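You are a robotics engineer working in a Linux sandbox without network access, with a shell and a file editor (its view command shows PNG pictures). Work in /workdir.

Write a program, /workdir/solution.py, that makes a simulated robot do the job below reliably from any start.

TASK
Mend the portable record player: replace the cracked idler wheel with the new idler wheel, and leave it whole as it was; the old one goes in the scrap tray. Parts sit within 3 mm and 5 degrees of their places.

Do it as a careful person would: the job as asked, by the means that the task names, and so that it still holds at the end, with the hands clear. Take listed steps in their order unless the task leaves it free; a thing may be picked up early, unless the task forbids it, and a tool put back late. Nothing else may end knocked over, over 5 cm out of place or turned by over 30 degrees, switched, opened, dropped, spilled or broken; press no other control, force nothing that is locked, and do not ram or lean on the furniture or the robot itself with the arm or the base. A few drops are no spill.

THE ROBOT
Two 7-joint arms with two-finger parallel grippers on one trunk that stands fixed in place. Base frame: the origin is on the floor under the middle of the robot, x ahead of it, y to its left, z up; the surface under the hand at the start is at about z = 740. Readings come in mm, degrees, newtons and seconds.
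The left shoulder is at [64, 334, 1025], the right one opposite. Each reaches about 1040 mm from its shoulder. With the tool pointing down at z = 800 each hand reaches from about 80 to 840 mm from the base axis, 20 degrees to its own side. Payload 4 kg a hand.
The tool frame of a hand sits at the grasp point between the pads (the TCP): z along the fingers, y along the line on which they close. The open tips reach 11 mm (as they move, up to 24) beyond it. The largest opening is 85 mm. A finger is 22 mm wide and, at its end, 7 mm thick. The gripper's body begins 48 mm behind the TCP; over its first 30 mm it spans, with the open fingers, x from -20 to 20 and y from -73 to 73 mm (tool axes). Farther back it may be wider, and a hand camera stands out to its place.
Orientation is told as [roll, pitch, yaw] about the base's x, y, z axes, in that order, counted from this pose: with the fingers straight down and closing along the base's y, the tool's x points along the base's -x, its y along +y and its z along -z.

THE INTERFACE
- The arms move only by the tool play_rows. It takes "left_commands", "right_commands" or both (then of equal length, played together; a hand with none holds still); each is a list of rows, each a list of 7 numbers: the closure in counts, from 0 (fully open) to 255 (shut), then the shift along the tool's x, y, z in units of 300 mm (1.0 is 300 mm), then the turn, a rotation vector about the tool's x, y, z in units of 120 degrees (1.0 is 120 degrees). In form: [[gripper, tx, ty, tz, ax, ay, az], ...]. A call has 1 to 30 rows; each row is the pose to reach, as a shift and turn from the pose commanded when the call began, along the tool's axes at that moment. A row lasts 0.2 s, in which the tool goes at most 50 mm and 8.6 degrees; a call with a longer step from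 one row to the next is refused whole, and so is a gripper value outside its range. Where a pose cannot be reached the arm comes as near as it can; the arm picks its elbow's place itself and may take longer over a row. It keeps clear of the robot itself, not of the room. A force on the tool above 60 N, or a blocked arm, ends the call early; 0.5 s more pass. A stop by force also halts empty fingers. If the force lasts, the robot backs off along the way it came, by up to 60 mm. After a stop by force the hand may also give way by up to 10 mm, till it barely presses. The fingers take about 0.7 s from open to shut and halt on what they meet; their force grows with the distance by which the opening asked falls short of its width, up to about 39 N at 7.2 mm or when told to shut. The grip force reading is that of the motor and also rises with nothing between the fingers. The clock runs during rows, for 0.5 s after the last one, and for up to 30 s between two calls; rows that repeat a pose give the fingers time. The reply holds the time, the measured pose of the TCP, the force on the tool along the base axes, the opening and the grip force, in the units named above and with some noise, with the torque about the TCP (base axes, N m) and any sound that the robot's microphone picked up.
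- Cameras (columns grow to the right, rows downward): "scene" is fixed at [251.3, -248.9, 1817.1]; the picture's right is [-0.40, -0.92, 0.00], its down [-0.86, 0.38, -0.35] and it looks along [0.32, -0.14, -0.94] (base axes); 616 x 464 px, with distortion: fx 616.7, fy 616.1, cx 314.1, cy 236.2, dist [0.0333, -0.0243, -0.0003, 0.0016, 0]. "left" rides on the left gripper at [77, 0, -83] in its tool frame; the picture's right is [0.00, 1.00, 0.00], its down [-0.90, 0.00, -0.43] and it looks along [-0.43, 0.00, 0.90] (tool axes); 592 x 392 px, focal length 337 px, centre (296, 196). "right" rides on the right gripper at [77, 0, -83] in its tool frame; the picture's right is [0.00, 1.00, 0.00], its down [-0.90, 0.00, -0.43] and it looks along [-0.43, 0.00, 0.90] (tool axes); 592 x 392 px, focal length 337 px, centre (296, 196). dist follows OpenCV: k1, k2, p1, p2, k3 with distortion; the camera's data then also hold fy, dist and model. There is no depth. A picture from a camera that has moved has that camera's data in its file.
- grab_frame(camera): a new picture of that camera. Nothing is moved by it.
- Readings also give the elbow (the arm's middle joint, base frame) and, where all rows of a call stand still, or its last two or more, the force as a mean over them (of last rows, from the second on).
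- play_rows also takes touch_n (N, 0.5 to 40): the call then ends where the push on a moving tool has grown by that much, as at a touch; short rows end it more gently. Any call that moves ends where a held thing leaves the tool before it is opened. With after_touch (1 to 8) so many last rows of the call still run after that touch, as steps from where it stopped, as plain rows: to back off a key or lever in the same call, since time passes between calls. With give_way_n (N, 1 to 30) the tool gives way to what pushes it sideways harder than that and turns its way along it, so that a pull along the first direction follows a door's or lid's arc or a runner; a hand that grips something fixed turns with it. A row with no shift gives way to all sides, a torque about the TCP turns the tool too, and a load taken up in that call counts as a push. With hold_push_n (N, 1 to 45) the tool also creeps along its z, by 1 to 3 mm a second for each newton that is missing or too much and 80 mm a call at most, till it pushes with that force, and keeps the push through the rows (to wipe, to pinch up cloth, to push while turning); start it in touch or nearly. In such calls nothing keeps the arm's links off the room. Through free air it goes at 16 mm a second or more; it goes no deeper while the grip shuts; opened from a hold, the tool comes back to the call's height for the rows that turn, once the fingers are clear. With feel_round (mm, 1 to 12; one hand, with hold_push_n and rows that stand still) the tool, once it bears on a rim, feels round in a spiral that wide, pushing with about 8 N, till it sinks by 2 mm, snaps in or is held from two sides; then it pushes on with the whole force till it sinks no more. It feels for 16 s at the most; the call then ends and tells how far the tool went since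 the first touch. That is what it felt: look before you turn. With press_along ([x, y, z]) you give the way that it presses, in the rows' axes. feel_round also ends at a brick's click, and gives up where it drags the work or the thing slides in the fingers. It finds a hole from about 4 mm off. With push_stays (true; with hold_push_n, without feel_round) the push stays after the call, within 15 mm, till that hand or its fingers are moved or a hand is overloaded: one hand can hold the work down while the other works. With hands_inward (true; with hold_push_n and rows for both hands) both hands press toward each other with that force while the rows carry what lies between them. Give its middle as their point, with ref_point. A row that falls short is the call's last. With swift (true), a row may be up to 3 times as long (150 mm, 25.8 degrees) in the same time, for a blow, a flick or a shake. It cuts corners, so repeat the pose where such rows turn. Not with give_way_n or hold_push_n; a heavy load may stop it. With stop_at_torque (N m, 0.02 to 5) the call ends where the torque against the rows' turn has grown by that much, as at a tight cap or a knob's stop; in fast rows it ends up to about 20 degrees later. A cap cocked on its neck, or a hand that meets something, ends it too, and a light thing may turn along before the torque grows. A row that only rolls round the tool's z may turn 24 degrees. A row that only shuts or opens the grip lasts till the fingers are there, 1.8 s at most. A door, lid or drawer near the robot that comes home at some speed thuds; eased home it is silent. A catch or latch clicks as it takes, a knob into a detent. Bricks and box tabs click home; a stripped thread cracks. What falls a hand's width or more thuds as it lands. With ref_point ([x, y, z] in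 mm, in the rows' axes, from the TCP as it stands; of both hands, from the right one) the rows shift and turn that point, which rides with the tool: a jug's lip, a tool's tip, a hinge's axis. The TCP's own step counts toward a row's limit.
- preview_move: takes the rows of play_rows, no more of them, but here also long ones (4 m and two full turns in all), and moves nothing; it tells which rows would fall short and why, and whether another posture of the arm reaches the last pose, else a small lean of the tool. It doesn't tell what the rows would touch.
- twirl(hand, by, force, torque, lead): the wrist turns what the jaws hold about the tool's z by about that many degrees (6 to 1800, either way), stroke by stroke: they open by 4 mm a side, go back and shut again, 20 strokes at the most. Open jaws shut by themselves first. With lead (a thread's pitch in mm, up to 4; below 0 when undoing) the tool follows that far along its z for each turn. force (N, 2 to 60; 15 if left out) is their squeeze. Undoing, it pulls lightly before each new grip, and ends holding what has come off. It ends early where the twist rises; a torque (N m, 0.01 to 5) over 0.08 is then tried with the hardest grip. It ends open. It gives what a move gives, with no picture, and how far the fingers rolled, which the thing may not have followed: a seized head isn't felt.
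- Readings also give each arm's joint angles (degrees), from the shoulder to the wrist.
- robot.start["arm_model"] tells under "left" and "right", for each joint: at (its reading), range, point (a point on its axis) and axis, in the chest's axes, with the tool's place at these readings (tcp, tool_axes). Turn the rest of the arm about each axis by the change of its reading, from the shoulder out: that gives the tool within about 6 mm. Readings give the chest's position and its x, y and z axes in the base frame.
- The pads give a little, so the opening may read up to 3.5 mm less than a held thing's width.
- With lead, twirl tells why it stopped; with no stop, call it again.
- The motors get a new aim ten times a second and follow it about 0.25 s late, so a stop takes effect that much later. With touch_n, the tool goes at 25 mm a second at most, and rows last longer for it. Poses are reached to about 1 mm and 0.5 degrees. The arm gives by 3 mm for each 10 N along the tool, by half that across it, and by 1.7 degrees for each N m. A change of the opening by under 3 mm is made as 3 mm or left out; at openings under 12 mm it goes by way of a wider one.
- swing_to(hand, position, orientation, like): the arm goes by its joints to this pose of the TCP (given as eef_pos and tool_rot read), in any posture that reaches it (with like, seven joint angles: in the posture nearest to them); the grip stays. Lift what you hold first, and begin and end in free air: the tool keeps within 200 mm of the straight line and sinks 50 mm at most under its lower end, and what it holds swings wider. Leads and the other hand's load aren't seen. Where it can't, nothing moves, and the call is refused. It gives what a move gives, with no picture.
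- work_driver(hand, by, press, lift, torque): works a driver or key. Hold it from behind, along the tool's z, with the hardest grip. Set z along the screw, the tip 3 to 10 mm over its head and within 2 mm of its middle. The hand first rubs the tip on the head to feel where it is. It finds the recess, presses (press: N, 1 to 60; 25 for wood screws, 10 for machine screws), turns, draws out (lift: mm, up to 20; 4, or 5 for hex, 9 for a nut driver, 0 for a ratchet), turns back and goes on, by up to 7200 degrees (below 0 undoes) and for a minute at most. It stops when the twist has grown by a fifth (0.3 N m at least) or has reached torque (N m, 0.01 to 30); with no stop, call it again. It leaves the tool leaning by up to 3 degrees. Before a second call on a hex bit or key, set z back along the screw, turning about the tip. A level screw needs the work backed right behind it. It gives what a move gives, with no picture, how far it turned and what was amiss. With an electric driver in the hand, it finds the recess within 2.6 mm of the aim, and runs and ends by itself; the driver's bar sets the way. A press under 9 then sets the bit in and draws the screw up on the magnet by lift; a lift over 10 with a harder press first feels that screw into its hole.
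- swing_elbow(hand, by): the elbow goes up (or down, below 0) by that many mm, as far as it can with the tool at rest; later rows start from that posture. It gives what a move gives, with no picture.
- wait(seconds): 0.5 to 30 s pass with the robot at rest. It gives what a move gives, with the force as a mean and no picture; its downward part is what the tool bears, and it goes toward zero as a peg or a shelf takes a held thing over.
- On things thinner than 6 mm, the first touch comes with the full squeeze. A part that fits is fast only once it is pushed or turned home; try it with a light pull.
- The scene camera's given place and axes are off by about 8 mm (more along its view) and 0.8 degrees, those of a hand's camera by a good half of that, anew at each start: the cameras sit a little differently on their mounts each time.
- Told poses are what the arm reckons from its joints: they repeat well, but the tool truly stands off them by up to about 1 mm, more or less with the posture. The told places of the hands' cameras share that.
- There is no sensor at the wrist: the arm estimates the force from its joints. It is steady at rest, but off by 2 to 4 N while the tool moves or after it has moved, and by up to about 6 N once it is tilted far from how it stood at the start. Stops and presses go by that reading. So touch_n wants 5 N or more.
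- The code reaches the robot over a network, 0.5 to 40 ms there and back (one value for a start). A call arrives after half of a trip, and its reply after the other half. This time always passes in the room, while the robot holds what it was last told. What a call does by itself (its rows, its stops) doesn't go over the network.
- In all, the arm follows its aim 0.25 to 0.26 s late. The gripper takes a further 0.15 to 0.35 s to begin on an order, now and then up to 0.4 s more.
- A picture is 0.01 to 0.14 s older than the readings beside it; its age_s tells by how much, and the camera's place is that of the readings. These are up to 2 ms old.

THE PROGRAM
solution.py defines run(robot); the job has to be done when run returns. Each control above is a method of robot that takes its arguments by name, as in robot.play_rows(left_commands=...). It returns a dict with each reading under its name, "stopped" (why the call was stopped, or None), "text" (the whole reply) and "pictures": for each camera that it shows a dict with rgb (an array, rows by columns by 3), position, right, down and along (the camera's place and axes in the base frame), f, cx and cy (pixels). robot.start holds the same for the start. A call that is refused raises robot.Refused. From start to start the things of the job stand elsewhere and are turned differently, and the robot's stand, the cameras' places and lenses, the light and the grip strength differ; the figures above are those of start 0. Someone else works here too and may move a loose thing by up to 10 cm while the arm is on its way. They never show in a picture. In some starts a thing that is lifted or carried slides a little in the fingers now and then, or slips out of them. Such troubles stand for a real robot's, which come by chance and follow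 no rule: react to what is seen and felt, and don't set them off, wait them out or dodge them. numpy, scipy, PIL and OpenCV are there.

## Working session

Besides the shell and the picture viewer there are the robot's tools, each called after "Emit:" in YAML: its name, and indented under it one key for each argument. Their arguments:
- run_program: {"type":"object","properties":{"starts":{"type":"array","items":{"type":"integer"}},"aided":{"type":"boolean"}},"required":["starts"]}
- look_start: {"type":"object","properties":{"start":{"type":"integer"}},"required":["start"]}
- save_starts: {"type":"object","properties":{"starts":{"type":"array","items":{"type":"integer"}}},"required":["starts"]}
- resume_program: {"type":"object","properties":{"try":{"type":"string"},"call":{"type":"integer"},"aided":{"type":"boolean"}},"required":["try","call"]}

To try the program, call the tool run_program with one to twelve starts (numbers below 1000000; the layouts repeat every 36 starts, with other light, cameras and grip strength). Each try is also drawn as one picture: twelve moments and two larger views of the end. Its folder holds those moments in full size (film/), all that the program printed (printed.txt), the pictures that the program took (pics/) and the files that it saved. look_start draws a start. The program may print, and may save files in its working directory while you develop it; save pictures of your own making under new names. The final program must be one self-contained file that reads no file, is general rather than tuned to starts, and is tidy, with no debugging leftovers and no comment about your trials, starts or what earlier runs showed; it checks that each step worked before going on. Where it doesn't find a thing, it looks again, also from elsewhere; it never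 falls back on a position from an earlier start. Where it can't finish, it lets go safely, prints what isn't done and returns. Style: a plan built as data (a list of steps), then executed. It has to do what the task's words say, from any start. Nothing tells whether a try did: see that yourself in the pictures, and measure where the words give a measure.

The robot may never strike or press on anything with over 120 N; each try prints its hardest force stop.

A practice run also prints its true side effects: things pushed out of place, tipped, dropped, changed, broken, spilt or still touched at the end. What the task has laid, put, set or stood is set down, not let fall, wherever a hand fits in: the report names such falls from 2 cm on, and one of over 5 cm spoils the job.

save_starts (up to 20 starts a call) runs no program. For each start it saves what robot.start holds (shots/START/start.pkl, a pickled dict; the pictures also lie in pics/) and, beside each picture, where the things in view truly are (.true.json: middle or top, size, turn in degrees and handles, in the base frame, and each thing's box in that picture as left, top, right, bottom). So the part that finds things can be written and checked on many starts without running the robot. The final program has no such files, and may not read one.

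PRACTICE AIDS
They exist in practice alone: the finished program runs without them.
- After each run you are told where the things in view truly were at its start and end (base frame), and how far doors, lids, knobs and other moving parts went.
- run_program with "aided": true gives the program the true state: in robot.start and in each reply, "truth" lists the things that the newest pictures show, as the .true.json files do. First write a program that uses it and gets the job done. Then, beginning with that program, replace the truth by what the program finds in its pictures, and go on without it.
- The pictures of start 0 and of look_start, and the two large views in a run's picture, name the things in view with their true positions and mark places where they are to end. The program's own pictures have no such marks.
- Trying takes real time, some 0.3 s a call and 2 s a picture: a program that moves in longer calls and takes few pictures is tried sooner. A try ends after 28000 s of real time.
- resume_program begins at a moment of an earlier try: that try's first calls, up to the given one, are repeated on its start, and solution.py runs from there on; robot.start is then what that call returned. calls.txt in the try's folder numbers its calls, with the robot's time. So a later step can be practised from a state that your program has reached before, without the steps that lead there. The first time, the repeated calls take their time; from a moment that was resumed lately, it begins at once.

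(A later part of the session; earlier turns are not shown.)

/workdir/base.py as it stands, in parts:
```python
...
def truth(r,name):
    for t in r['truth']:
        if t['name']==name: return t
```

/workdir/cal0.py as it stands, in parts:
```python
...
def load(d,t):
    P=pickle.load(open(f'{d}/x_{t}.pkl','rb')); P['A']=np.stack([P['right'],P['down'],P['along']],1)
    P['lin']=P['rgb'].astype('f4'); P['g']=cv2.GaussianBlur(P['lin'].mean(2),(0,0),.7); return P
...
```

View /tmp/a.png

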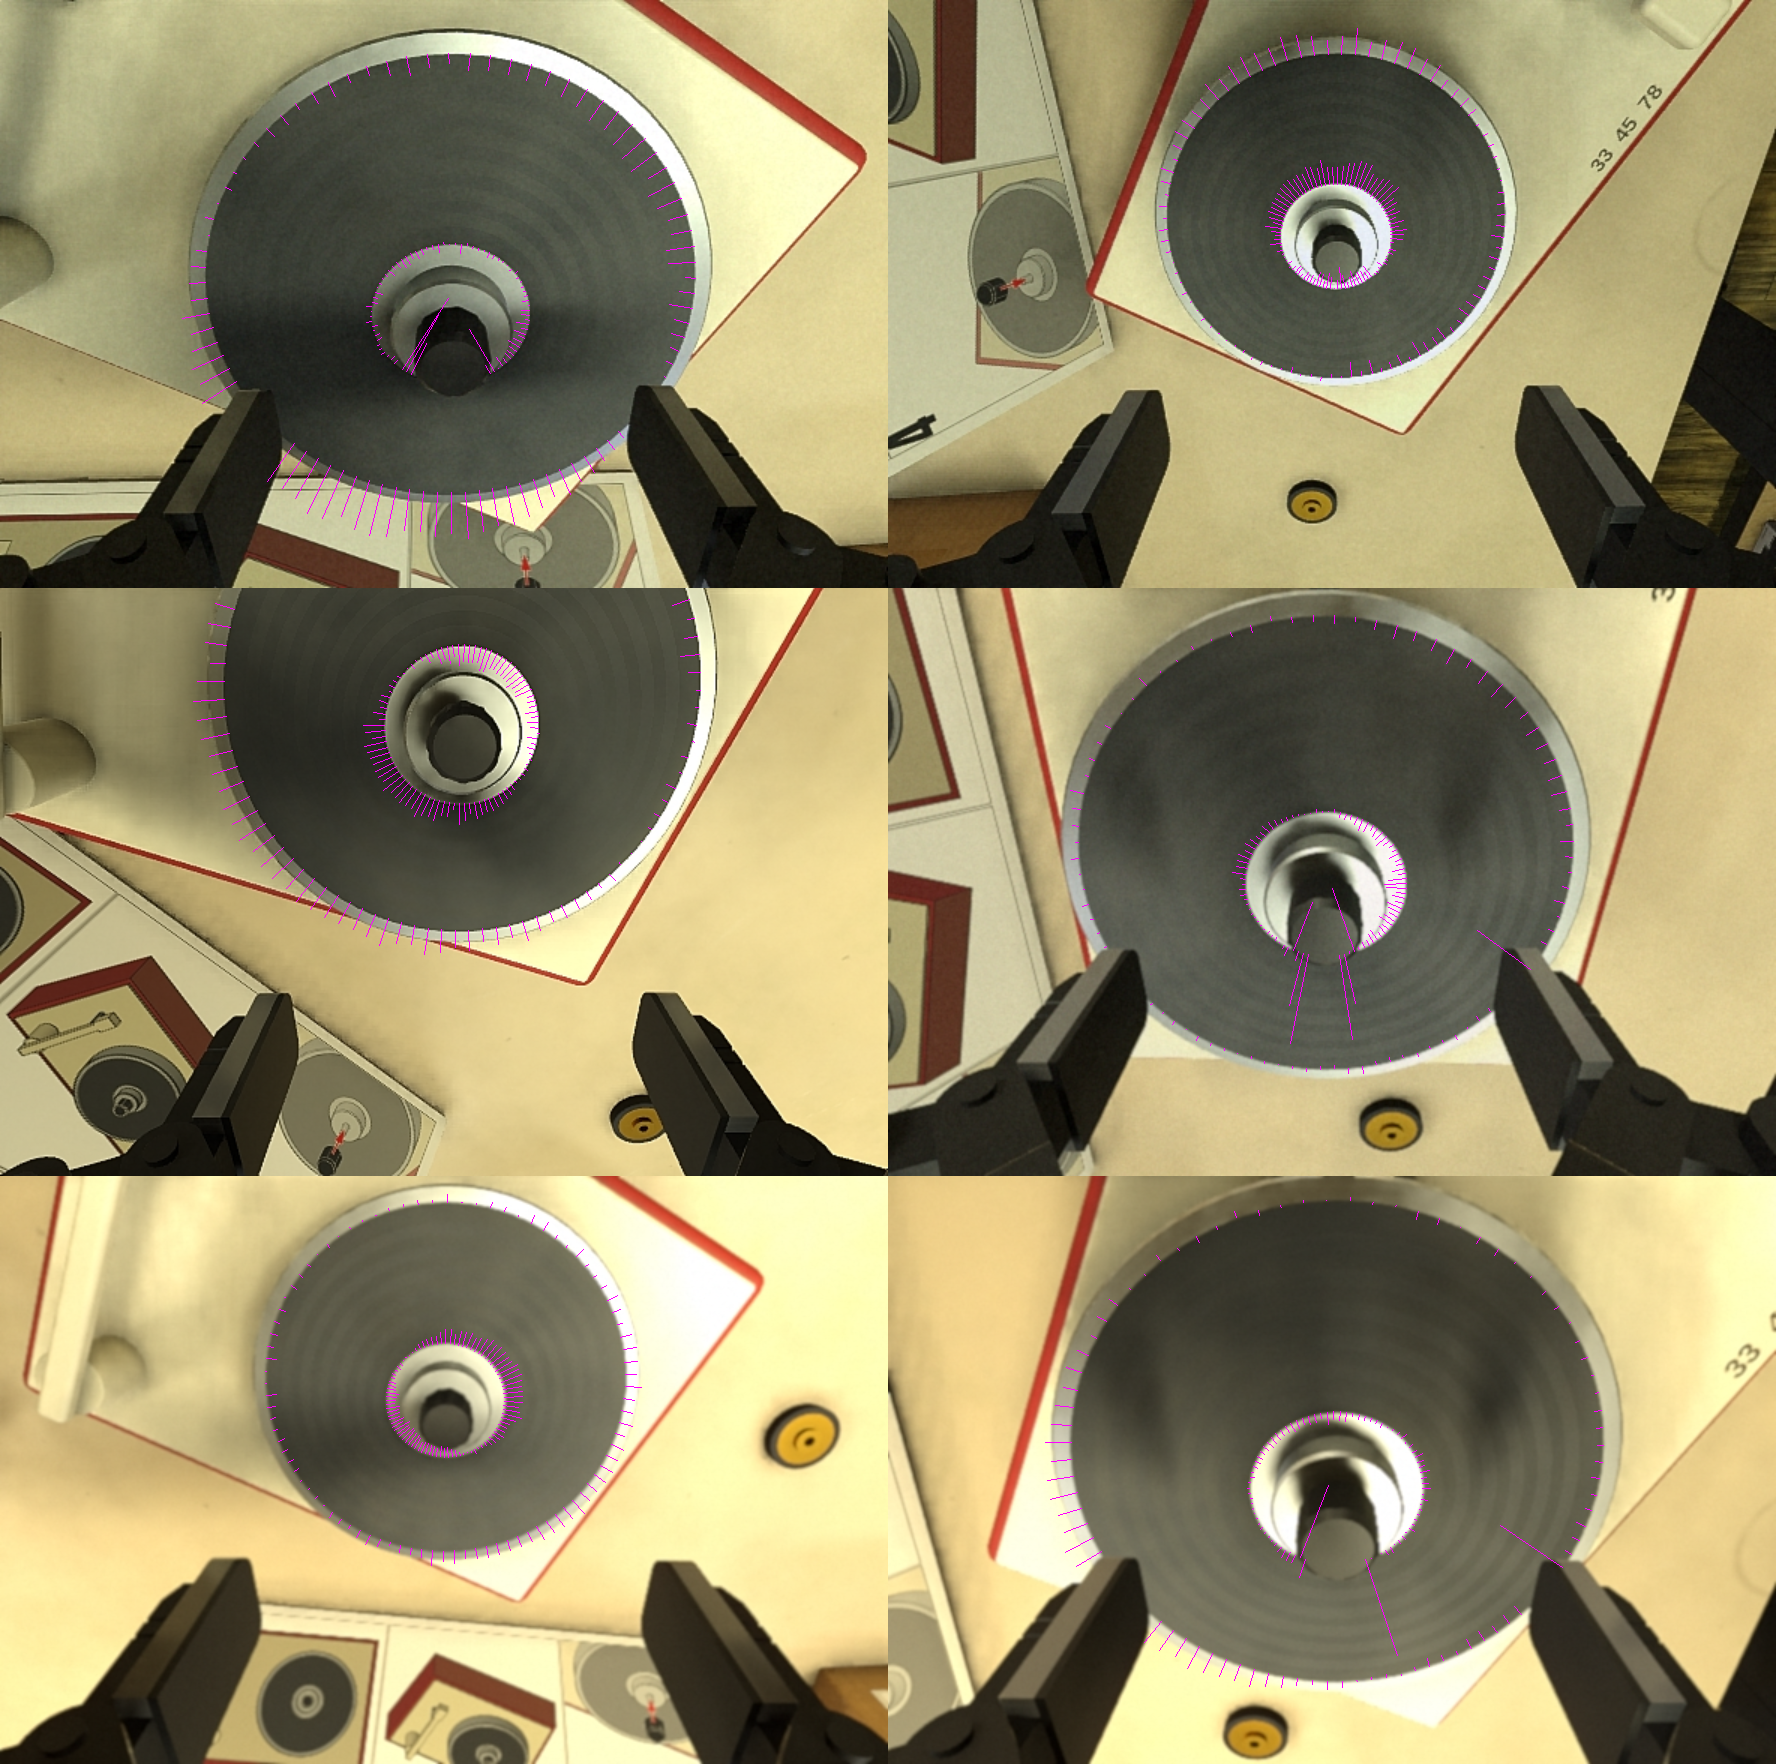

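```bash
mkdir -p /workdir/src; cd /workdir; cat > src/a_head.py <<'E'
"""Mend the portable record player: swap its cracked idler wheel for the new one.

The right hand does the work and finds everything with its own camera, by fitting
the outlines of the parts to the edges in its pictures.  Units: mm, degrees, newtons.
"""
from dataclasses import dataclass, field

import cv2
import numpy as np
from scipy.ndimage import distance_transform_edt, label, map_coordinates
from scipy.spatial.transform import Rotation

UP = np.array([0.0, 0.0, 1.0])
LIGHT, YELLOW, RED = range(3)          # colour channels in which an edge shows


class Trouble(Exception):
    """A step went wrong in a way that looking and trying again may mend."""


def turn(rotation_vector):
    return Rotation.from_rotvec(rotation_vector, degrees=True).as_matrix()


def heading(degrees):
    return np.array([np.cos(np.radians(degrees)), np.sin(np.radians(degrees)), 0.0])


def unit(vectors):
    return vectors / (np.linalg.norm(vectors, axis=-1, keepdims=True) + 1e-9)


def gap(a, b):
    """Level distance between two points."""
    return float(np.hypot(a[0] - b[0], a[1] - b[1]))


def at_height(point, z):
    return np.array([point[0], point[1], z], float)


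def tip_reach(opening):
    """How far the fingertips stand beyond the TCP at this opening."""
    return float(np.interp(opening, [0, 22, 36, 44, 60, 85], [24.0, 23.9, 22.7, 21.7, 18.6, 10.8]))


@dataclass
class Pose:
    """Where a thing's foot is and how its axes lie; score is the share of its outline that was seen."""
    place: np.ndarray
    axes: np.ndarray = field(default_factory=lambda: np.eye(3))
    score: float = 0.0

    def outward(self, points):
        return self.place + np.asarray(points, float) @ self.axes.T

    def inward(self, points):
        return (np.asarray(points, float) - self.place) @ self.axes

    def carry(self, inner):
        return Pose(self.outward(inner.place), self.axes @ inner.axes, inner.score)

    def relate(self, outer):
        return Pose(self.inward(outer.place), self.axes.T @ outer.axes, outer.score)

    def nudged(self, change):
        return Pose(self.place + change[:3], turn(change[3:6]) @ self.axes, self.score)

    @property
    def yaw(self):
        return float(np.degrees(np.arctan2(self.axes[1, 0], self.axes[0, 0])))

    @property
    def tilt(self):
        return float(np.degrees(np.arccos(np.clip(self.axes[2, 2], -1, 1))))


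E
cat > src/b_shapes.py <<'E'
# ---------------------------------------------------------------- outlines
# An outline is a list of pieces.  Given the eye in the thing's own frame, a piece
# gives rows of: point, direction along the edge, outward direction, channel, and
# the sign of the channel's step going outward (0: either way).

def edge_rows(points, along, outward, channel, sign):
    columns = [np.broadcast_to(c, points.shape) for c in (points, along, outward)]
    return np.hstack(columns + [np.broadcast_to([channel, sign], (len(points), 2))])


def ring(radius, z, channel, sign, count, side=None, at=(0, 0)):
    """A level circle; side keeps only its 'near' or its 'far' arc."""
    angles = (np.arange(count) + 0.5) * 2 * np.pi / count
    outward = np.stack([np.cos(angles), np.sin(angles), 0 * angles], 1)
    points = np.array([*at, z]) + radius * outward
    rows = edge_rows(points, np.cross(UP, outward), outward, channel, sign)

    def piece(eye):
        near = ((eye - points) * outward).sum(1) > 0
        return rows if side is None else rows[near == (side == "near")]
    return piece


def wall(radius, low, high, channel, sign, count, at=(0, 0)):
    """The two side edges of an upright cylinder."""
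    def piece(eye):
        toward = eye[:2] - at
        if np.hypot(*toward) < radius + 0.15 * abs(eye[2] - high):
            return np.zeros((0, 11))
        middle = np.degrees(np.arctan2(toward[1], toward[0]))
        spread = np.degrees(np.arccos(radius / np.hypot(*toward)))
        axis = np.linspace([*at, low], [*at, high], count + 2)[1:-1]
        sides = [heading(middle + spread), heading(middle - spread)]
        return np.vstack([edge_rows(axis + radius * s, UP, s, channel, sign) for s in sides])
    return piece


def line(start, end, channel, sign, count, side=None):
    """A level edge whose outside lies to the right of start -> end."""
    points = np.linspace(start, end, count).astype(float)
    along = unit(points[-1] - points[0])
    outward = np.cross(along, UP)
    rows = edge_rows(points, along, outward, channel, sign)

    def piece(eye):
        near = (eye - points[0]) @ outward > 0
        return rows if side is None or near == (side == "near") else rows[:0]
    return piece


def frame(middle, half, corner, z, channel, sign, count, side=None):
    """The straight parts of a level rectangle with rounded corners."""
    pieces = []
    for k in range(4):
        outward, along = heading(90 * k), heading(90 * k + 90)
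        centre = np.array([*middle, z]) + half[k % 2] * outward
        reach = (half[1 - k % 2] - corner) * along
        pieces.append(line(centre - reach, centre + reach, channel, sign, count, side))
    return pieces


# The player's frame: origin on the table under the spindle, x toward the tone arm.
BODY_MIDDLE, BODY_HALF = (40.0, -5.0), (150.0, 110.0)
DECK, PEG_TOP = 76.0, 124.5
PIN, PULLEY = (40.0, -40.0), (12.5, -48.5)
TRAY_HALF, TRAY_FLOOR, TRAY_RIM = (65.0, 50.0), 4.0, 30.0

PLAYER_EDGES = frame(BODY_MIDDLE, (143.0, 103.0), 8, DECK, RED, 1, 30)
DECK_EDGES = PLAYER_EDGES + [
    ring(10.0, 96.0, LIGHT, 0, 28), wall(3.5, 98.0, 123.0, LIGHT, 0, 8),
    ring(10.0, 77.5, LIGHT, 0, 24, at=PULLEY), wall(3.5, 78.0, 91.0, YELLOW, -1, 4, at=PULLEY)]
TRAY_EDGES = frame((0, 0), TRAY_HALF, 14, TRAY_RIM, RED, -1, 10)
PLATTER_EDGES = [
    ring(79.0, 22.0, LIGHT, 1, 96, "near"), ring(79.0, 23.0, LIGHT, 1, 96, "far"),
    ring(26.0, 23.0, LIGHT, -1, 48, "near")]
WHEEL_EDGES = [
    ring(17.5, 9.0, YELLOW, -1, 48), ring(3.2, 13.0, YELLOW, 1, 14),
    ring(21.9, 8.6, LIGHT, 1, 24, "far"), ring(21.9, 0.0, LIGHT, 1, 16, "near")]
CAP_EDGES = [
    ring(10.6, 15.3, LIGHT, 1, 32, "far"), ring(10.6, 0.0, LIGHT, 1, 32, "near"),
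    wall(10.6, 0.0, 15.3, LIGHT, 1, 3)]


E
cat > src/c_vision.py <<'E'
# ---------------------------------------------------------------- vision

def box_points(x, y, z):
    return np.array([[a, b, c] for a in x for b in y for c in z], float)


def drum_points(radius, height):
    return np.array([radius * heading(a) + z * UP for a in range(0, 360, 15) for z in (0, height)])


class View:
    """A picture of the hand camera, with the hand's pose when it was taken."""

    def __init__(self, picture, tool, opening, mount):
        self.tool, self.opening = tool, opening
        self.told = Pose(np.array(picture["position"], float),
                         np.stack([picture[k] for k in ("right", "down", "along")], 1).astype(float))
        self.focal = np.array([picture["f"], picture.get("fy", picture["f"])], float)
        self.centre = np.array([picture["cx"], picture["cy"]], float) - 0.5
        rgb = np.asarray(picture["rgb"], np.float32)
        if picture.get("dist") is not None:
            matrix = np.diag([*self.focal, 1.0])
            matrix[:2, 2] = self.centre
            rgb = cv2.undistort(rgb, matrix, np.array(picture["dist"], float))
        self.rgb = cv2.GaussianBlur(rgb, (0, 0), 0.7)
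        r, g, b = np.moveaxis(self.rgb, 2, 0)
        self.channels = np.stack([(r + g + b) / 3, (r + g) / 2 - b, r - g])
        self.slope_cache = {}
        self.set_mount(mount)
        self.clear = np.ones(rgb.shape[:2], np.uint8)
        self.hide_fingers()

    def set_mount(self, mount):
        """Put the camera where it truly sits: a shift and a turn from its told pose."""
        self.camera = self.told.carry(Pose(np.array(mount[:3]), turn(mount[3:6])))

    def hide(self, points):
        hull = cv2.convexHull(np.int32(np.clip(self.project(points), -3000, 3000)))
        cv2.fillConvexPoly(self.clear, hull, 0)

    def hide_fingers(self):
        pad, tip = self.opening / 2, tip_reach(self.opening)
        for side in (1, -1):
            finger = np.vstack([box_points((-12, 12), (pad - 1.5, pad + 9), (tip + 2,)),
                                box_points((-15, 17), (pad - 1.5, pad + 23), (tip - 22, tip - 60))])
            knuckle = box_points((-20, 21), (pad - 4, pad + 45), (tip - 44, tip - 70))
            for points in (finger, knuckle):
                self.hide(self.tool.outward(points * [1, side, 1]))

    def project(self, points):
        seen = self.camera.inward(points)
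        return self.centre + self.focal * seen[..., :2] / np.maximum(seen[..., 2:], 1.0)

    def shows(self, pixels, margin=3):
        height, width = self.clear.shape
        u, v = np.moveaxis(np.rint(pixels).astype(int), -1, 0)
        inside = (u >= margin) & (v >= margin) & (u < width - margin) & (v < height - margin)
        return inside & (self.clear[np.clip(v, 0, height - 1), np.clip(u, 0, width - 1)] > 0)

    def outline(self, edges, pose):
        """The outline's points, their pixels, their outward normals there, channels and signs."""
        eye = pose.inward(self.camera.place)
        rows = np.vstack([piece(eye) for piece in edges])
        points = rows[:, :3]
        pixels, ahead, beyond = (self.project(pose.outward(points + step))
                                 for step in (0, 0.1 * rows[:, 3:6], 0.1 * rows[:, 6:9]))
        normals = unit((ahead - pixels)[:, ::-1] * [1, -1])
        normals *= np.where(((beyond - pixels) * normals).sum(1) < 0, -1, 1)[:, None]
        return points, pixels, normals, rows[:, 9].astype(int), rows[:, 10]

    def slopes(self, grain):
        """Gradients of the channels that depend little on the light, none longer than one."""
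        if grain not in self.slope_cache:
            r, g, b = np.moveaxis(np.log(cv2.GaussianBlur(self.rgb, (0, 0), 0.75 * grain) + 14), 2, 0)
            fields = []
            for image, faint in (((r + g + b) / 3, 0.05), ((r + g) / 2 - b, 0.03), (r - g, 0.02)):
                slope = np.stack(np.gradient(image)[::-1], -1) * grain
                fields.append(slope / np.sqrt((slope ** 2).sum(-1, keepdims=True) + faint ** 2))
            self.slope_cache[grain] = np.stack(fields)
        return self.slope_cache[grain]

    def match(self, edges, pose, reach):
        """Look for the edge across each visible point of the outline, up to reach pixels away."""
        everything = self.outline(edges, pose)
        visible = self.shows(everything[1])
        points, pixels, normals, channel, sign = (a[visible] for a in everything)
        steps = np.arange(-reach - 1.0, reach + 1.01, 0.5)
        probes = pixels[:, None] + steps[:, None] * normals[:, None]
        where = [np.broadcast_to(channel[:, None], probes.shape[:2]), probes[..., 1], probes[..., 0]]
        values = map_coordinates(self.channels, where, order=1, mode="nearest")
        rise = values[:, 3:] - values[:, :-3]
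        rise = np.where(sign[:, None] == 0, abs(rise), rise * sign[:, None])
        offsets = steps[:-3] + 0.75
        peaks = (rise[:, 1:-1] >= rise[:, :-2]) & (rise[:, 1:-1] > rise[:, 2:])
        merit = np.where(peaks, rise[:, 1:-1], 0) / (1 + (offsets[1:-1] / reach) ** 2)
        rows, best = np.arange(len(points)), merit.argmax(1) + 1
        before, top, after = (rise[rows, best + k] for k in (-1, 0, 1))
        shift = offsets[best] + 0.25 * (before - after) / np.minimum(before - 2 * top + after, -1e-6)
        where = [np.zeros(len(points)), pixels[:, 1], pixels[:, 0]]
        brightness = map_coordinates(self.channels, where, order=1, mode="nearest")
        found = (merit.max(1) > 0) & (top > 2.5 + 0.03 * brightness)
        spots = pixels + shift[:, None] * normals
        return Match(self, points[found], spots[found], normals[found], len(points), len(visible))


@dataclass
class Match:
    """Points of an outline, paired with the edge spots found for them in a view."""
    view: View
    points: np.ndarray
    spots: np.ndarray
    normals: np.ndarray
    visible: int
    total: int

    def misses(self, pose):
        return ((self.view.project(pose.outward(self.points)) - self.spots) * self.normals).sum(1)


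def solve(misses, start, spread, tolerance):
    """Robust least squares; spread tells how far each unknown may stray from zero (0: held)."""
    values, free = np.array(start, float), np.flatnonzero(spread)
    stiffness = np.diag(1 / np.asarray(spread, float)[free] ** 2)
    for _ in range(4):
        now = misses(values)
        slopes = np.stack([(misses(values + 0.01 * np.eye(len(values))[k]) - now) / 0.01 for k in free], 1)
        weighted = slopes.T / (1 + (now / tolerance) ** 2) ** 2
        values[free] -= np.linalg.solve(weighted @ slopes + stiffness, weighted @ now + stiffness @ values[free])
    return values


SLIDE = (30, 30, 0, 0, 0, 0)           # freedoms of a fit: shifts, then turns
SLIDE_AND_TURN = (30, 30, 0, 0, 0, 10)
SHIFT = (30, 30, 30, 0, 0, 0)
SHIFT_AND_TIP = (30, 30, 30, 10, 10, 0)


def fit(views, edges, guess, freedoms=SLIDE, reach=6):
    """The pose near the guess at which the outline lies best on the edges of the views."""
    change = np.zeros(6)
    for span in (reach, max(reach / 2, 3), 3, 2):
        matches = [view.match(edges, guess.nudged(change), span) for view in views]
        change = solve(lambda c: np.concatenate([m.misses(guess.nudged(c)) for m in matches]),
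                       change, freedoms, span / 2)
    pose = guess.nudged(change)
    hits = sum((abs(m.misses(pose)) < 1.2).sum() for m in matches)
    pose.score = hits / max(sum(m.visible for m in matches), 0.5 * matches[0].total)
    return pose


def scan(view, edges, middle, radius, turns=(np.eye(3),), grain=1.5, keep=4):
    """The most promising poses of an outline in a level square round middle."""
    slopes, best = view.slopes(grain), []
    height, width = view.clear.shape
    count = int(np.ceil(radius / 60))
    half = radius / count
    middles = (2 * np.arange(count) + 1 - count) * half
    for tile in middle + box_points(middles, middles, (0,)):
        pixel = view.project(tile)
        scale = np.linalg.norm(tile - view.camera.place) / view.focal[0]
        if (abs(pixel - view.centre) > view.centre + 1.5 * half / scale + 60).any():
            continue
        steps = np.linspace(-half, half, int(2 * half / (0.9 * grain * scale)) + 2)
        shifts = np.stack([*np.meshgrid(steps, steps), np.zeros((len(steps),) * 2)], -1).reshape(-1, 3)
        for axes in turns:
            pose = Pose(tile, axes)
            points, _, normals, channel, sign = view.outline(edges, pose)
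            pixels = view.project(pose.outward(points) + shifts[:, None])
            visible = view.shows(pixels)
            u, v = np.moveaxis(np.clip(np.rint(pixels).astype(int), 0, [width - 1, height - 1]), -1, 0)
            agreement = (slopes[channel, v, u] * normals).sum(-1) * sign * visible
            scores = agreement.sum(1) / np.maximum(visible.sum(1), 0.7 * len(points))
            best.append(Pose(tile + shifts[scores.argmax()], axes, scores.max()))
    chosen = []
    for pose in sorted(best, key=lambda p: -p.score):
        if len(chosen) < keep and all(gap(pose.place, other.place) > 10 for other in chosen):
            chosen.append(pose)
    return chosen


def yaws(low, high, step):
    return [turn(angle * UP) for angle in np.arange(low, high, step)]


def calibrate(views, platter, height_spread=0.0):
    """The camera's mount and the platter's pose, from views of the platter from several sides."""
    values = np.zeros(9)

    def misses(v):
        for view in views:
            view.set_mount(v[:6])
        return np.concatenate([m.misses(Pose(platter.place + v[6:])) for m in matches])

    own_poses = []
    for view in views:
        view.set_mount(values[:6])
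        rough = scan(view, PLATTER_EDGES, platter.place, 20, grain=4, keep=1)
        own_poses.append(fit([view], PLATTER_EDGES, (rough or [platter])[0], SHIFT_AND_TIP, 14))
    matches = [view.match(PLATTER_EDGES, pose, 2) for view, pose in zip(views, own_poses) if pose.score > 0.5]
    if len(matches) < len(views) - 1:
        raise Trouble("the platter shows too badly to check the camera on it")
    for tolerance in (30, 5, 1.5, 1.0):
        values = solve(misses, values, (6, 6, 6, 0.4, 0.4, 0.4, 30, 30, height_spread), tolerance)
    if np.median(abs(misses(values))) > 0.8:
        raise Trouble("the views of the platter disagree")
    return values[:6], Pose(platter.place + values[6:])


E
cat > off.py <<'E'
import glob,pickle,time,sys
exec(''.join(open(f).read() for f in sorted(glob.glob('/workdir/src/[abc]_*.py'))))
np.set_printoptions(suppress=True,linewidth=220,precision=2)
W={'s':85,'c':85,'cap0':45,'cap1':21.5,'cap2':21.5,'cap3':50,'cap4':50,'pl':60,'pl3':37,'o':60,'o5':43,'o6':43,'o7':43,'t0':43,'t':54,'p':64,'w':64,'w3':43,'w4':43,'w5':43,'w6':43,'w7':43,'w8':60,'w9':60,'q0':60,'q':37,'q5':60,'r0':45,'r':21.5,'r5':45,'r6':45}
def V(d,t,mount=np.zeros(6)):
    P=pickle.load(open(f'{d}/x_{t}.pkl','rb'))
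    v=View(P,Pose(P['tcp'],P['R']),P.get('width') or W.get(t) or W[t.rstrip('b').rstrip('0123456789')],mount); v.raw=P['rgb']
    v.truth={x['name']:x for x in (P['truth'] or [])}; return v
def foot(v,n):
    t=v.truth[n]; return np.array([*t['centre'][:2],t['foot_top_z'][0]])
def draw(v,items,sc=1.5,crop=None,gamma=1):
    im=(255*(v.raw/255.)**gamma).astype('u1'); im[v.clear==0]=im[v.clear==0]//2+np.uint8([0,0,70])
    im=cv2.resize(im,None,fx=sc,fy=sc,interpolation=cv2.INTER_CUBIC)
    for e,p in items:
        for u in v.outline(e,p)[1]: cv2.circle(im,tuple(np.int32(np.clip((u+.5)*sc,-99,9999))),1,(255,0,255),-1)
    if crop is not None:
        x,y,r=crop; im=np.pad(im,((900,900),(900,900),(0,0)))[900+int((y-r)*sc):,900+int((x-r)*sc):][:int(2*r*sc),:int(2*r*sc)]
    return im
def save(T,cols,f='/tmp/a.png'):
    T=T+[T[0]*0]*(-len(T)%cols); cv2.imwrite(f,np.vstack([np.hstack(T[i:i+cols]) for i in range(0,len(T),cols)])[:,:,::-1])
OLD=sorted(glob.glob('/workdir/runs/00[56]_*'))
E
cat > t1.py <<'E'
from off import *
cal={};T=[]
for d in OLD:
    vs=[V(d,f'c{k}') for k in range(7)]; t0=time.time()
    m,p=calibrate(vs,Pose(foot(vs[0],'silver platter')))
    yaw=vs[0].truth['portable record player']['yaw']
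    pl=scan(vs[0],PLAYER_EDGES,at_height(p.place,740),6,yaws(-180,180,2),grain=2.5,keep=1)[0]
    q=fit(vs,PLAYER_EDGES,pl,SLIDE_AND_TURN,8)
    print(d[-7:],m,p.place-foot(vs[0],'silver platter'),'yaw',yaw,pl.yaw,round(pl.score,2),round(q.yaw,2),q.place-p.place,q.score,round(time.time()-t0,1))
    cal[d]=(m,p,Pose(at_height(p.place,740),q.axes))
pickle.dump({d:(m,p.place,q.axes) for d,(m,p,q) in cal.items()},open('cal3.pkl','wb'))
d=OLD[0]; m,p,q=cal[d]
T=[draw(V(d,t,m),[(DECK_EDGES,q)]) for t in ('p0','p1','p1b','w5','s1','r2')]
save(T,2)
E
python3 t1.py
```

```text
_start0 [ 3.49  5.31  4.78 -0.14 -0.15  0.18] [-0.74 -0.09  0.  ] yaw -107.0 -108.0 0.63 -107.35 [ -2.96  -1.7  -78.  ] 0.5220417633410673 0.6
_start1 [-1.05  1.57  8.7  -0.08 -0.3  -0.31] [0.98 2.09 0.  ] yaw -118.0 -118.00000000000001 0.65 -117.62 [ -2.14  -1.46 -78.  ] 0.39400921658986177 0.6
start16 [ 1.83  5.18 -4.54 -0.11  0.1   0.7 ] [-1.41 -1.97  0.  ] yaw -91.0 -92.0 0.68 -91.74 [ -2.45  -2.29 -78.  ] 0.49767441860465117 0.6
_start2 [-1.9   2.61 -9.08  0.15  0.02  0.13] [-0.59  0.12  0.  ] yaw -105.0 -106.0 0.64 -105.47 [ -2.6   -1.57 -78.  ] 0.5021645021645021 0.6
_start3 [-2.23 -2.25 -5.39 -0.36  0.14  0.32] [-0.66 -1.6   0.  ] yaw -120.0 -119.99999999999999 0.72 -119.58 [ -2.57  -1.1  -78.  ] 0.4989339019189765 0.6
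_start5 [ 1.03  1.31 -1.79 -0.03 -0.11  0.44] [-0.82 -0.06  0.  ] yaw -48.0 -48.00000000000001 0.42 -47.6 [  2.65  -0.93 -78.  ] 0.3576017130620985 0.6
_start9 [-4.86 -6.22 -8.2  -0.2  -0.24  0.07] [-0.4   0.34  0.  ] yaw -65.0 -64.0 0.69 -64.47 [ -1.01  -3.3  -78.  ] 0.49469214437367304 0.5
```

View /tmp/a.png

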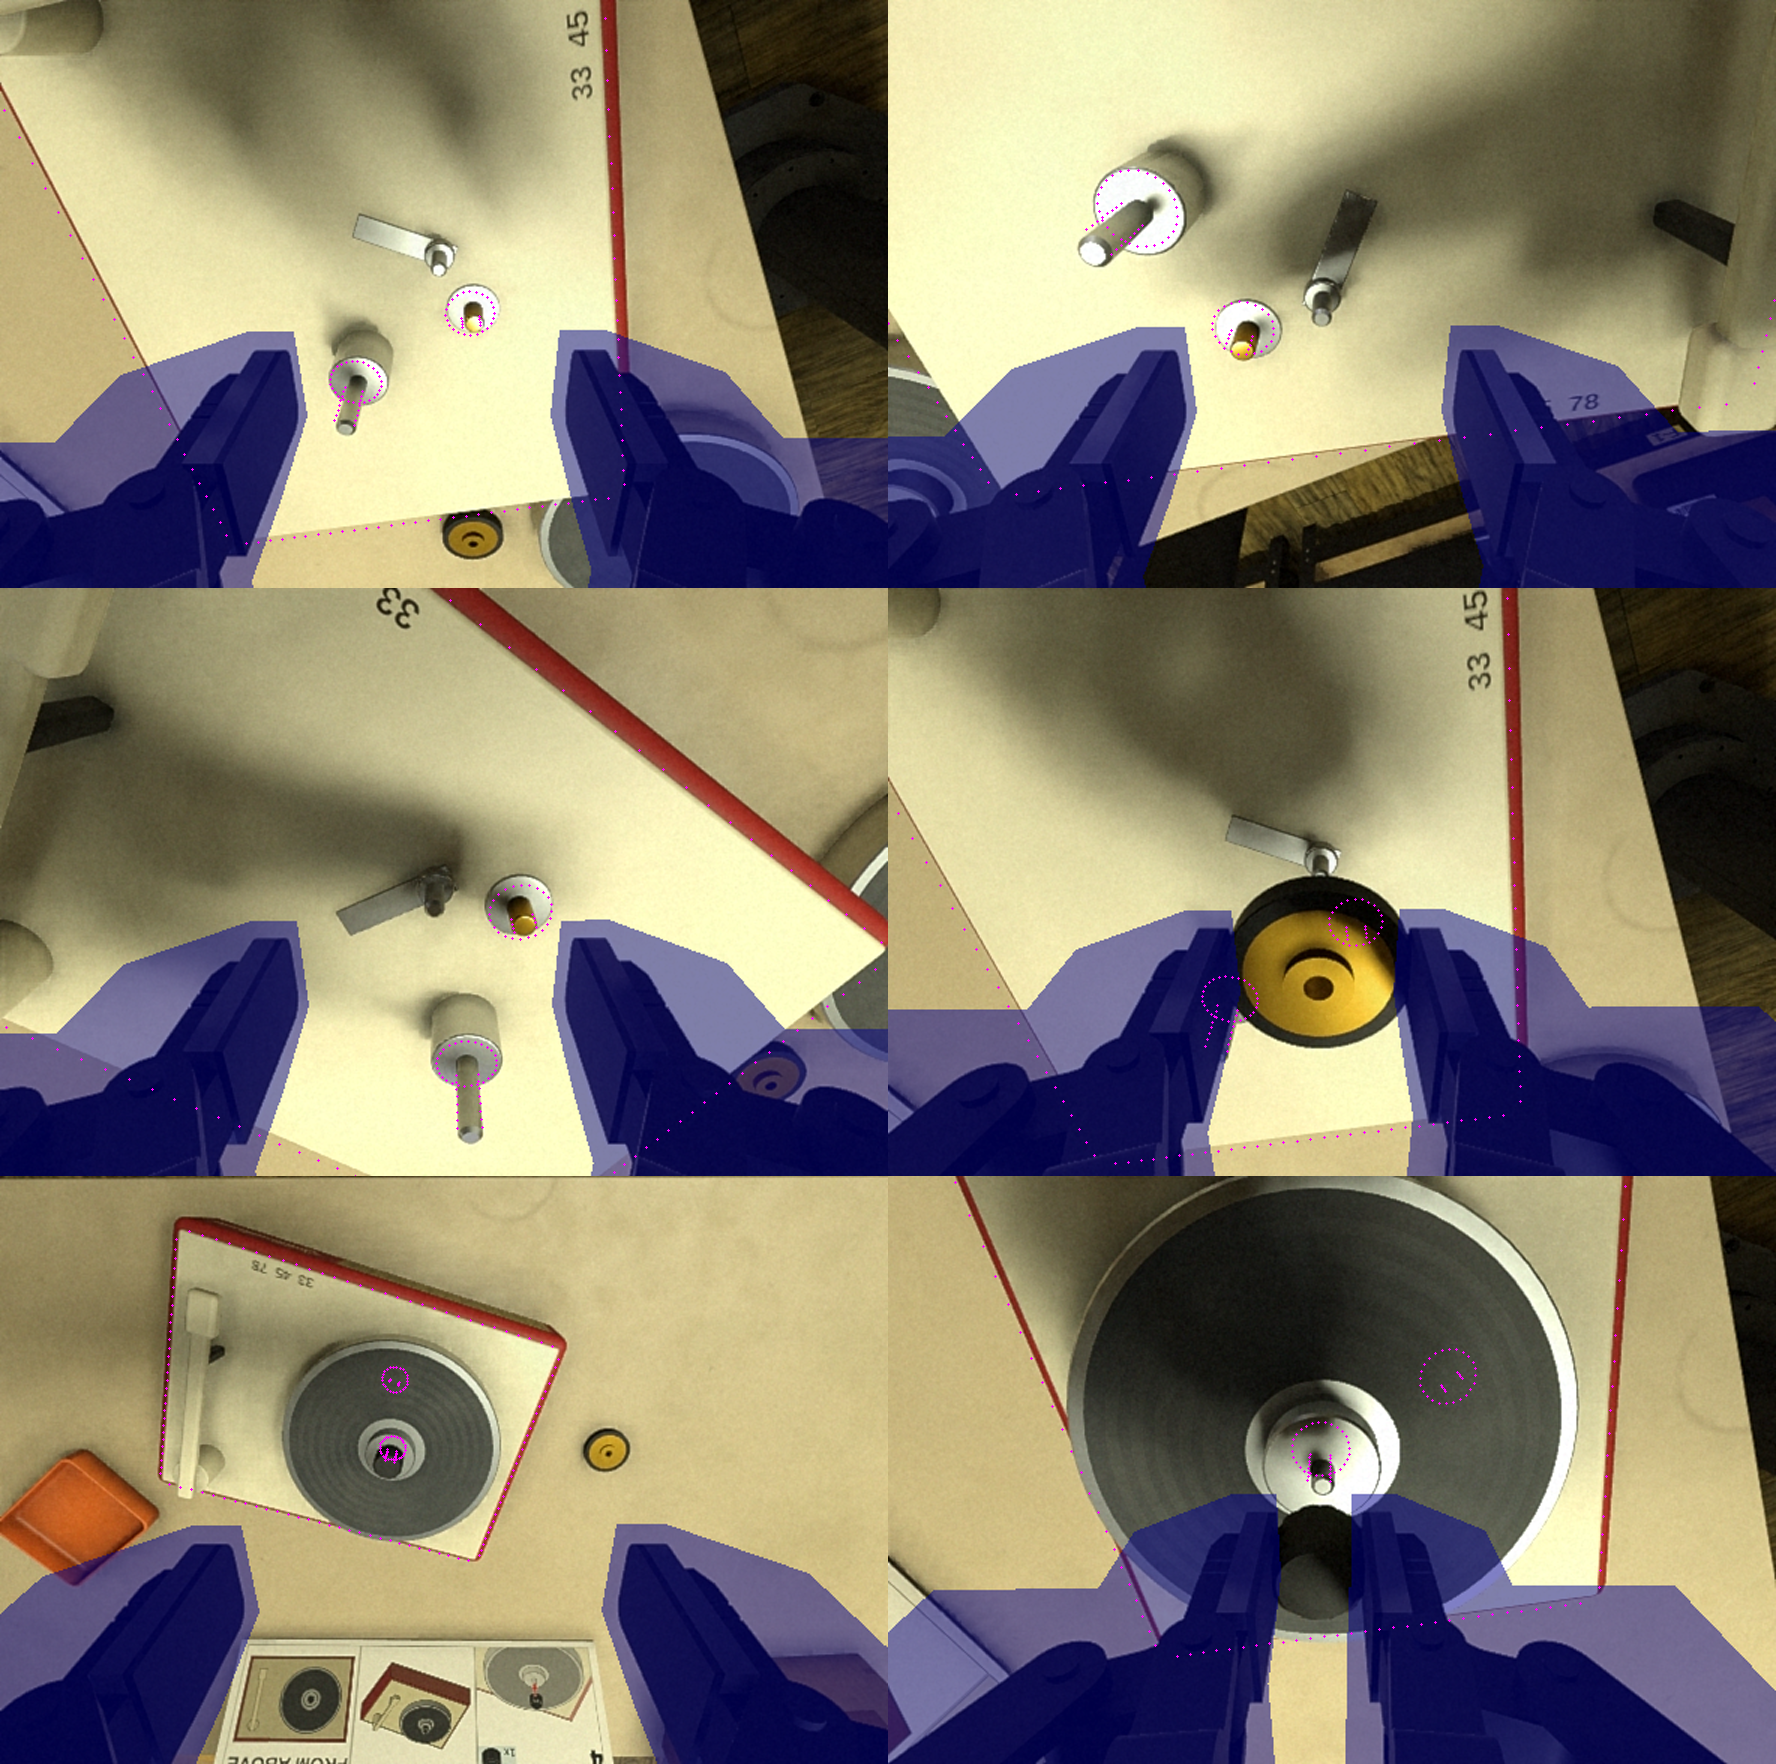

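```bash
cd /workdir; ls; cat src/a_head.py src/b_shapes.py
```

```text
base.py
cal.pkl
cal0.py
cal1.py
cal2.py
cal3.pkl
dim.py
e1.py
e2.py
e3.py
mont.py
off.py
ov.py
pics
rect0.py
runs
shots
solution.py
src
start0
t1.py
tab.py
"""Mend the portable record player: swap its cracked idler wheel for the new one.

The right hand does the work and finds everything with its own camera, by fitting
the outlines of the parts to the edges in its pictures.  Units: mm, degrees, newtons.
"""
from dataclasses import dataclass, field

import cv2
import numpy as np
from scipy.ndimage import distance_transform_edt, label, map_coordinates
from scipy.spatial.transform import Rotation

UP = np.array([0.0, 0.0, 1.0])
LIGHT, YELLOW, RED = range(3)          # colour channels in which an edge shows


class Trouble(Exception):
    """A step went wrong in a way that looking and trying again may mend."""


def turn(rotation_vector):
    return Rotation.from_rotvec(rotation_vector, degrees=True).as_matrix()


def heading(degrees):
    return np.array([np.cos(np.radians(degrees)), np.sin(np.radians(degrees)), 0.0])


def unit(vectors):
    return vectors / (np.linalg.norm(vectors, axis=-1, keepdims=True) + 1e-9)


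def gap(a, b):
    """Level distance between two points."""
    return float(np.hypot(a[0] - b[0], a[1] - b[1]))


def at_height(point, z):
    return np.array([point[0], point[1], z], float)


def tip_reach(opening):
    """How far the fingertips stand beyond the TCP at this opening."""
    return float(np.interp(opening, [0, 22, 36, 44, 60, 85], [24.0, 23.9, 22.7, 21.7, 18.6, 10.8]))


@dataclass
class Pose:
    """Where a thing's foot is and how its axes lie; score is the share of its outline that was seen."""
    place: np.ndarray
    axes: np.ndarray = field(default_factory=lambda: np.eye(3))
    score: float = 0.0

    def outward(self, points):
        return self.place + np.asarray(points, float) @ self.axes.T

    def inward(self, points):
        return (np.asarray(points, float) - self.place) @ self.axes

    def carry(self, inner):
        return Pose(self.outward(inner.place), self.axes @ inner.axes, inner.score)

    def relate(self, outer):
        return Pose(self.inward(outer.place), self.axes.T @ outer.axes, outer.score)

    def nudged(self, change):
        return Pose(self.place + change[:3], turn(change[3:6]) @ self.axes, self.score)

    @property
    def yaw(self):
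        return float(np.degrees(np.arctan2(self.axes[1, 0], self.axes[0, 0])))

    @property
    def tilt(self):
        return float(np.degrees(np.arccos(np.clip(self.axes[2, 2], -1, 1))))


# ---------------------------------------------------------------- outlines
# An outline is a list of pieces.  Given the eye in the thing's own frame, a piece
# gives rows of: point, direction along the edge, outward direction, channel, and
# the sign of the channel's step going outward (0: either way).

def edge_rows(points, along, outward, channel, sign):
    columns = [np.broadcast_to(c, points.shape) for c in (points, along, outward)]
    return np.hstack(columns + [np.broadcast_to([channel, sign], (len(points), 2))])


def ring(radius, z, channel, sign, count, side=None, at=(0, 0)):
    """A level circle; side keeps only its 'near' or its 'far' arc."""
    angles = (np.arange(count) + 0.5) * 2 * np.pi / count
    outward = np.stack([np.cos(angles), np.sin(angles), 0 * angles], 1)
    points = np.array([*at, z]) + radius * outward
    rows = edge_rows(points, np.cross(UP, outward), outward, channel, sign)

    def piece(eye):
        near = ((eye - points) * outward).sum(1) > 0
        return rows if side is None else rows[near == (side == "near")]
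    return piece


def wall(radius, low, high, channel, sign, count, at=(0, 0)):
    """The two side edges of an upright cylinder."""
    def piece(eye):
        toward = eye[:2] - at
        if np.hypot(*toward) < radius + 0.15 * abs(eye[2] - high):
            return np.zeros((0, 11))
        middle = np.degrees(np.arctan2(toward[1], toward[0]))
        spread = np.degrees(np.arccos(radius / np.hypot(*toward)))
        axis = np.linspace([*at, low], [*at, high], count + 2)[1:-1]
        sides = [heading(middle + spread), heading(middle - spread)]
        return np.vstack([edge_rows(axis + radius * s, UP, s, channel, sign) for s in sides])
    return piece


def line(start, end, channel, sign, count, side=None):
    """A level edge whose outside lies to the right of start -> end."""
    points = np.linspace(start, end, count).astype(float)
    along = unit(points[-1] - points[0])
    outward = np.cross(along, UP)
    rows = edge_rows(points, along, outward, channel, sign)

    def piece(eye):
        near = (eye - points[0]) @ outward > 0
        return rows if side is None or near == (side == "near") else rows[:0]
    return piece


def frame(middle, half, corner, z, channel, sign, count, side=None):
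    """The straight parts of a level rectangle with rounded corners."""
    pieces = []
    for k in range(4):
        outward, along = heading(90 * k), heading(90 * k + 90)
        centre = np.array([*middle, z]) + half[k % 2] * outward
        reach = (half[1 - k % 2] - corner) * along
        pieces.append(line(centre - reach, centre + reach, channel, sign, count, side))
    return pieces


# The player's frame: origin on the table under the spindle, x toward the tone arm.
BODY_MIDDLE, BODY_HALF = (40.0, -5.0), (150.0, 110.0)
DECK, PEG_TOP = 76.0, 124.5
PIN, PULLEY = (40.0, -40.0), (12.5, -48.5)
TRAY_HALF, TRAY_FLOOR, TRAY_RIM = (65.0, 50.0), 4.0, 30.0

PLAYER_EDGES = frame(BODY_MIDDLE, (143.0, 103.0), 8, DECK, RED, 1, 30)
DECK_EDGES = PLAYER_EDGES + [
    ring(10.0, 96.0, LIGHT, 0, 28), wall(3.5, 98.0, 123.0, LIGHT, 0, 8),
    ring(10.0, 77.5, LIGHT, 0, 24, at=PULLEY), wall(3.5, 78.0, 91.0, YELLOW, -1, 4, at=PULLEY)]
TRAY_EDGES = frame((0, 0), TRAY_HALF, 14, TRAY_RIM, RED, -1, 10)
PLATTER_EDGES = [
    ring(79.0, 22.0, LIGHT, 1, 96, "near"), ring(79.0, 23.0, LIGHT, 1, 96, "far"),
    ring(26.0, 23.0, LIGHT, -1, 48, "near")]
WHEEL_EDGES = [
    ring(17.5, 9.0, YELLOW, -1, 48), ring(3.2, 13.0, YELLOW, 1, 14),
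    ring(21.9, 8.6, LIGHT, 1, 24, "far"), ring(21.9, 0.0, LIGHT, 1, 16, "near")]
CAP_EDGES = [
    ring(10.6, 15.3, LIGHT, 1, 32, "far"), ring(10.6, 0.0, LIGHT, 1, 32, "near"),
    wall(10.6, 0.0, 15.3, LIGHT, 1, 3)]
```

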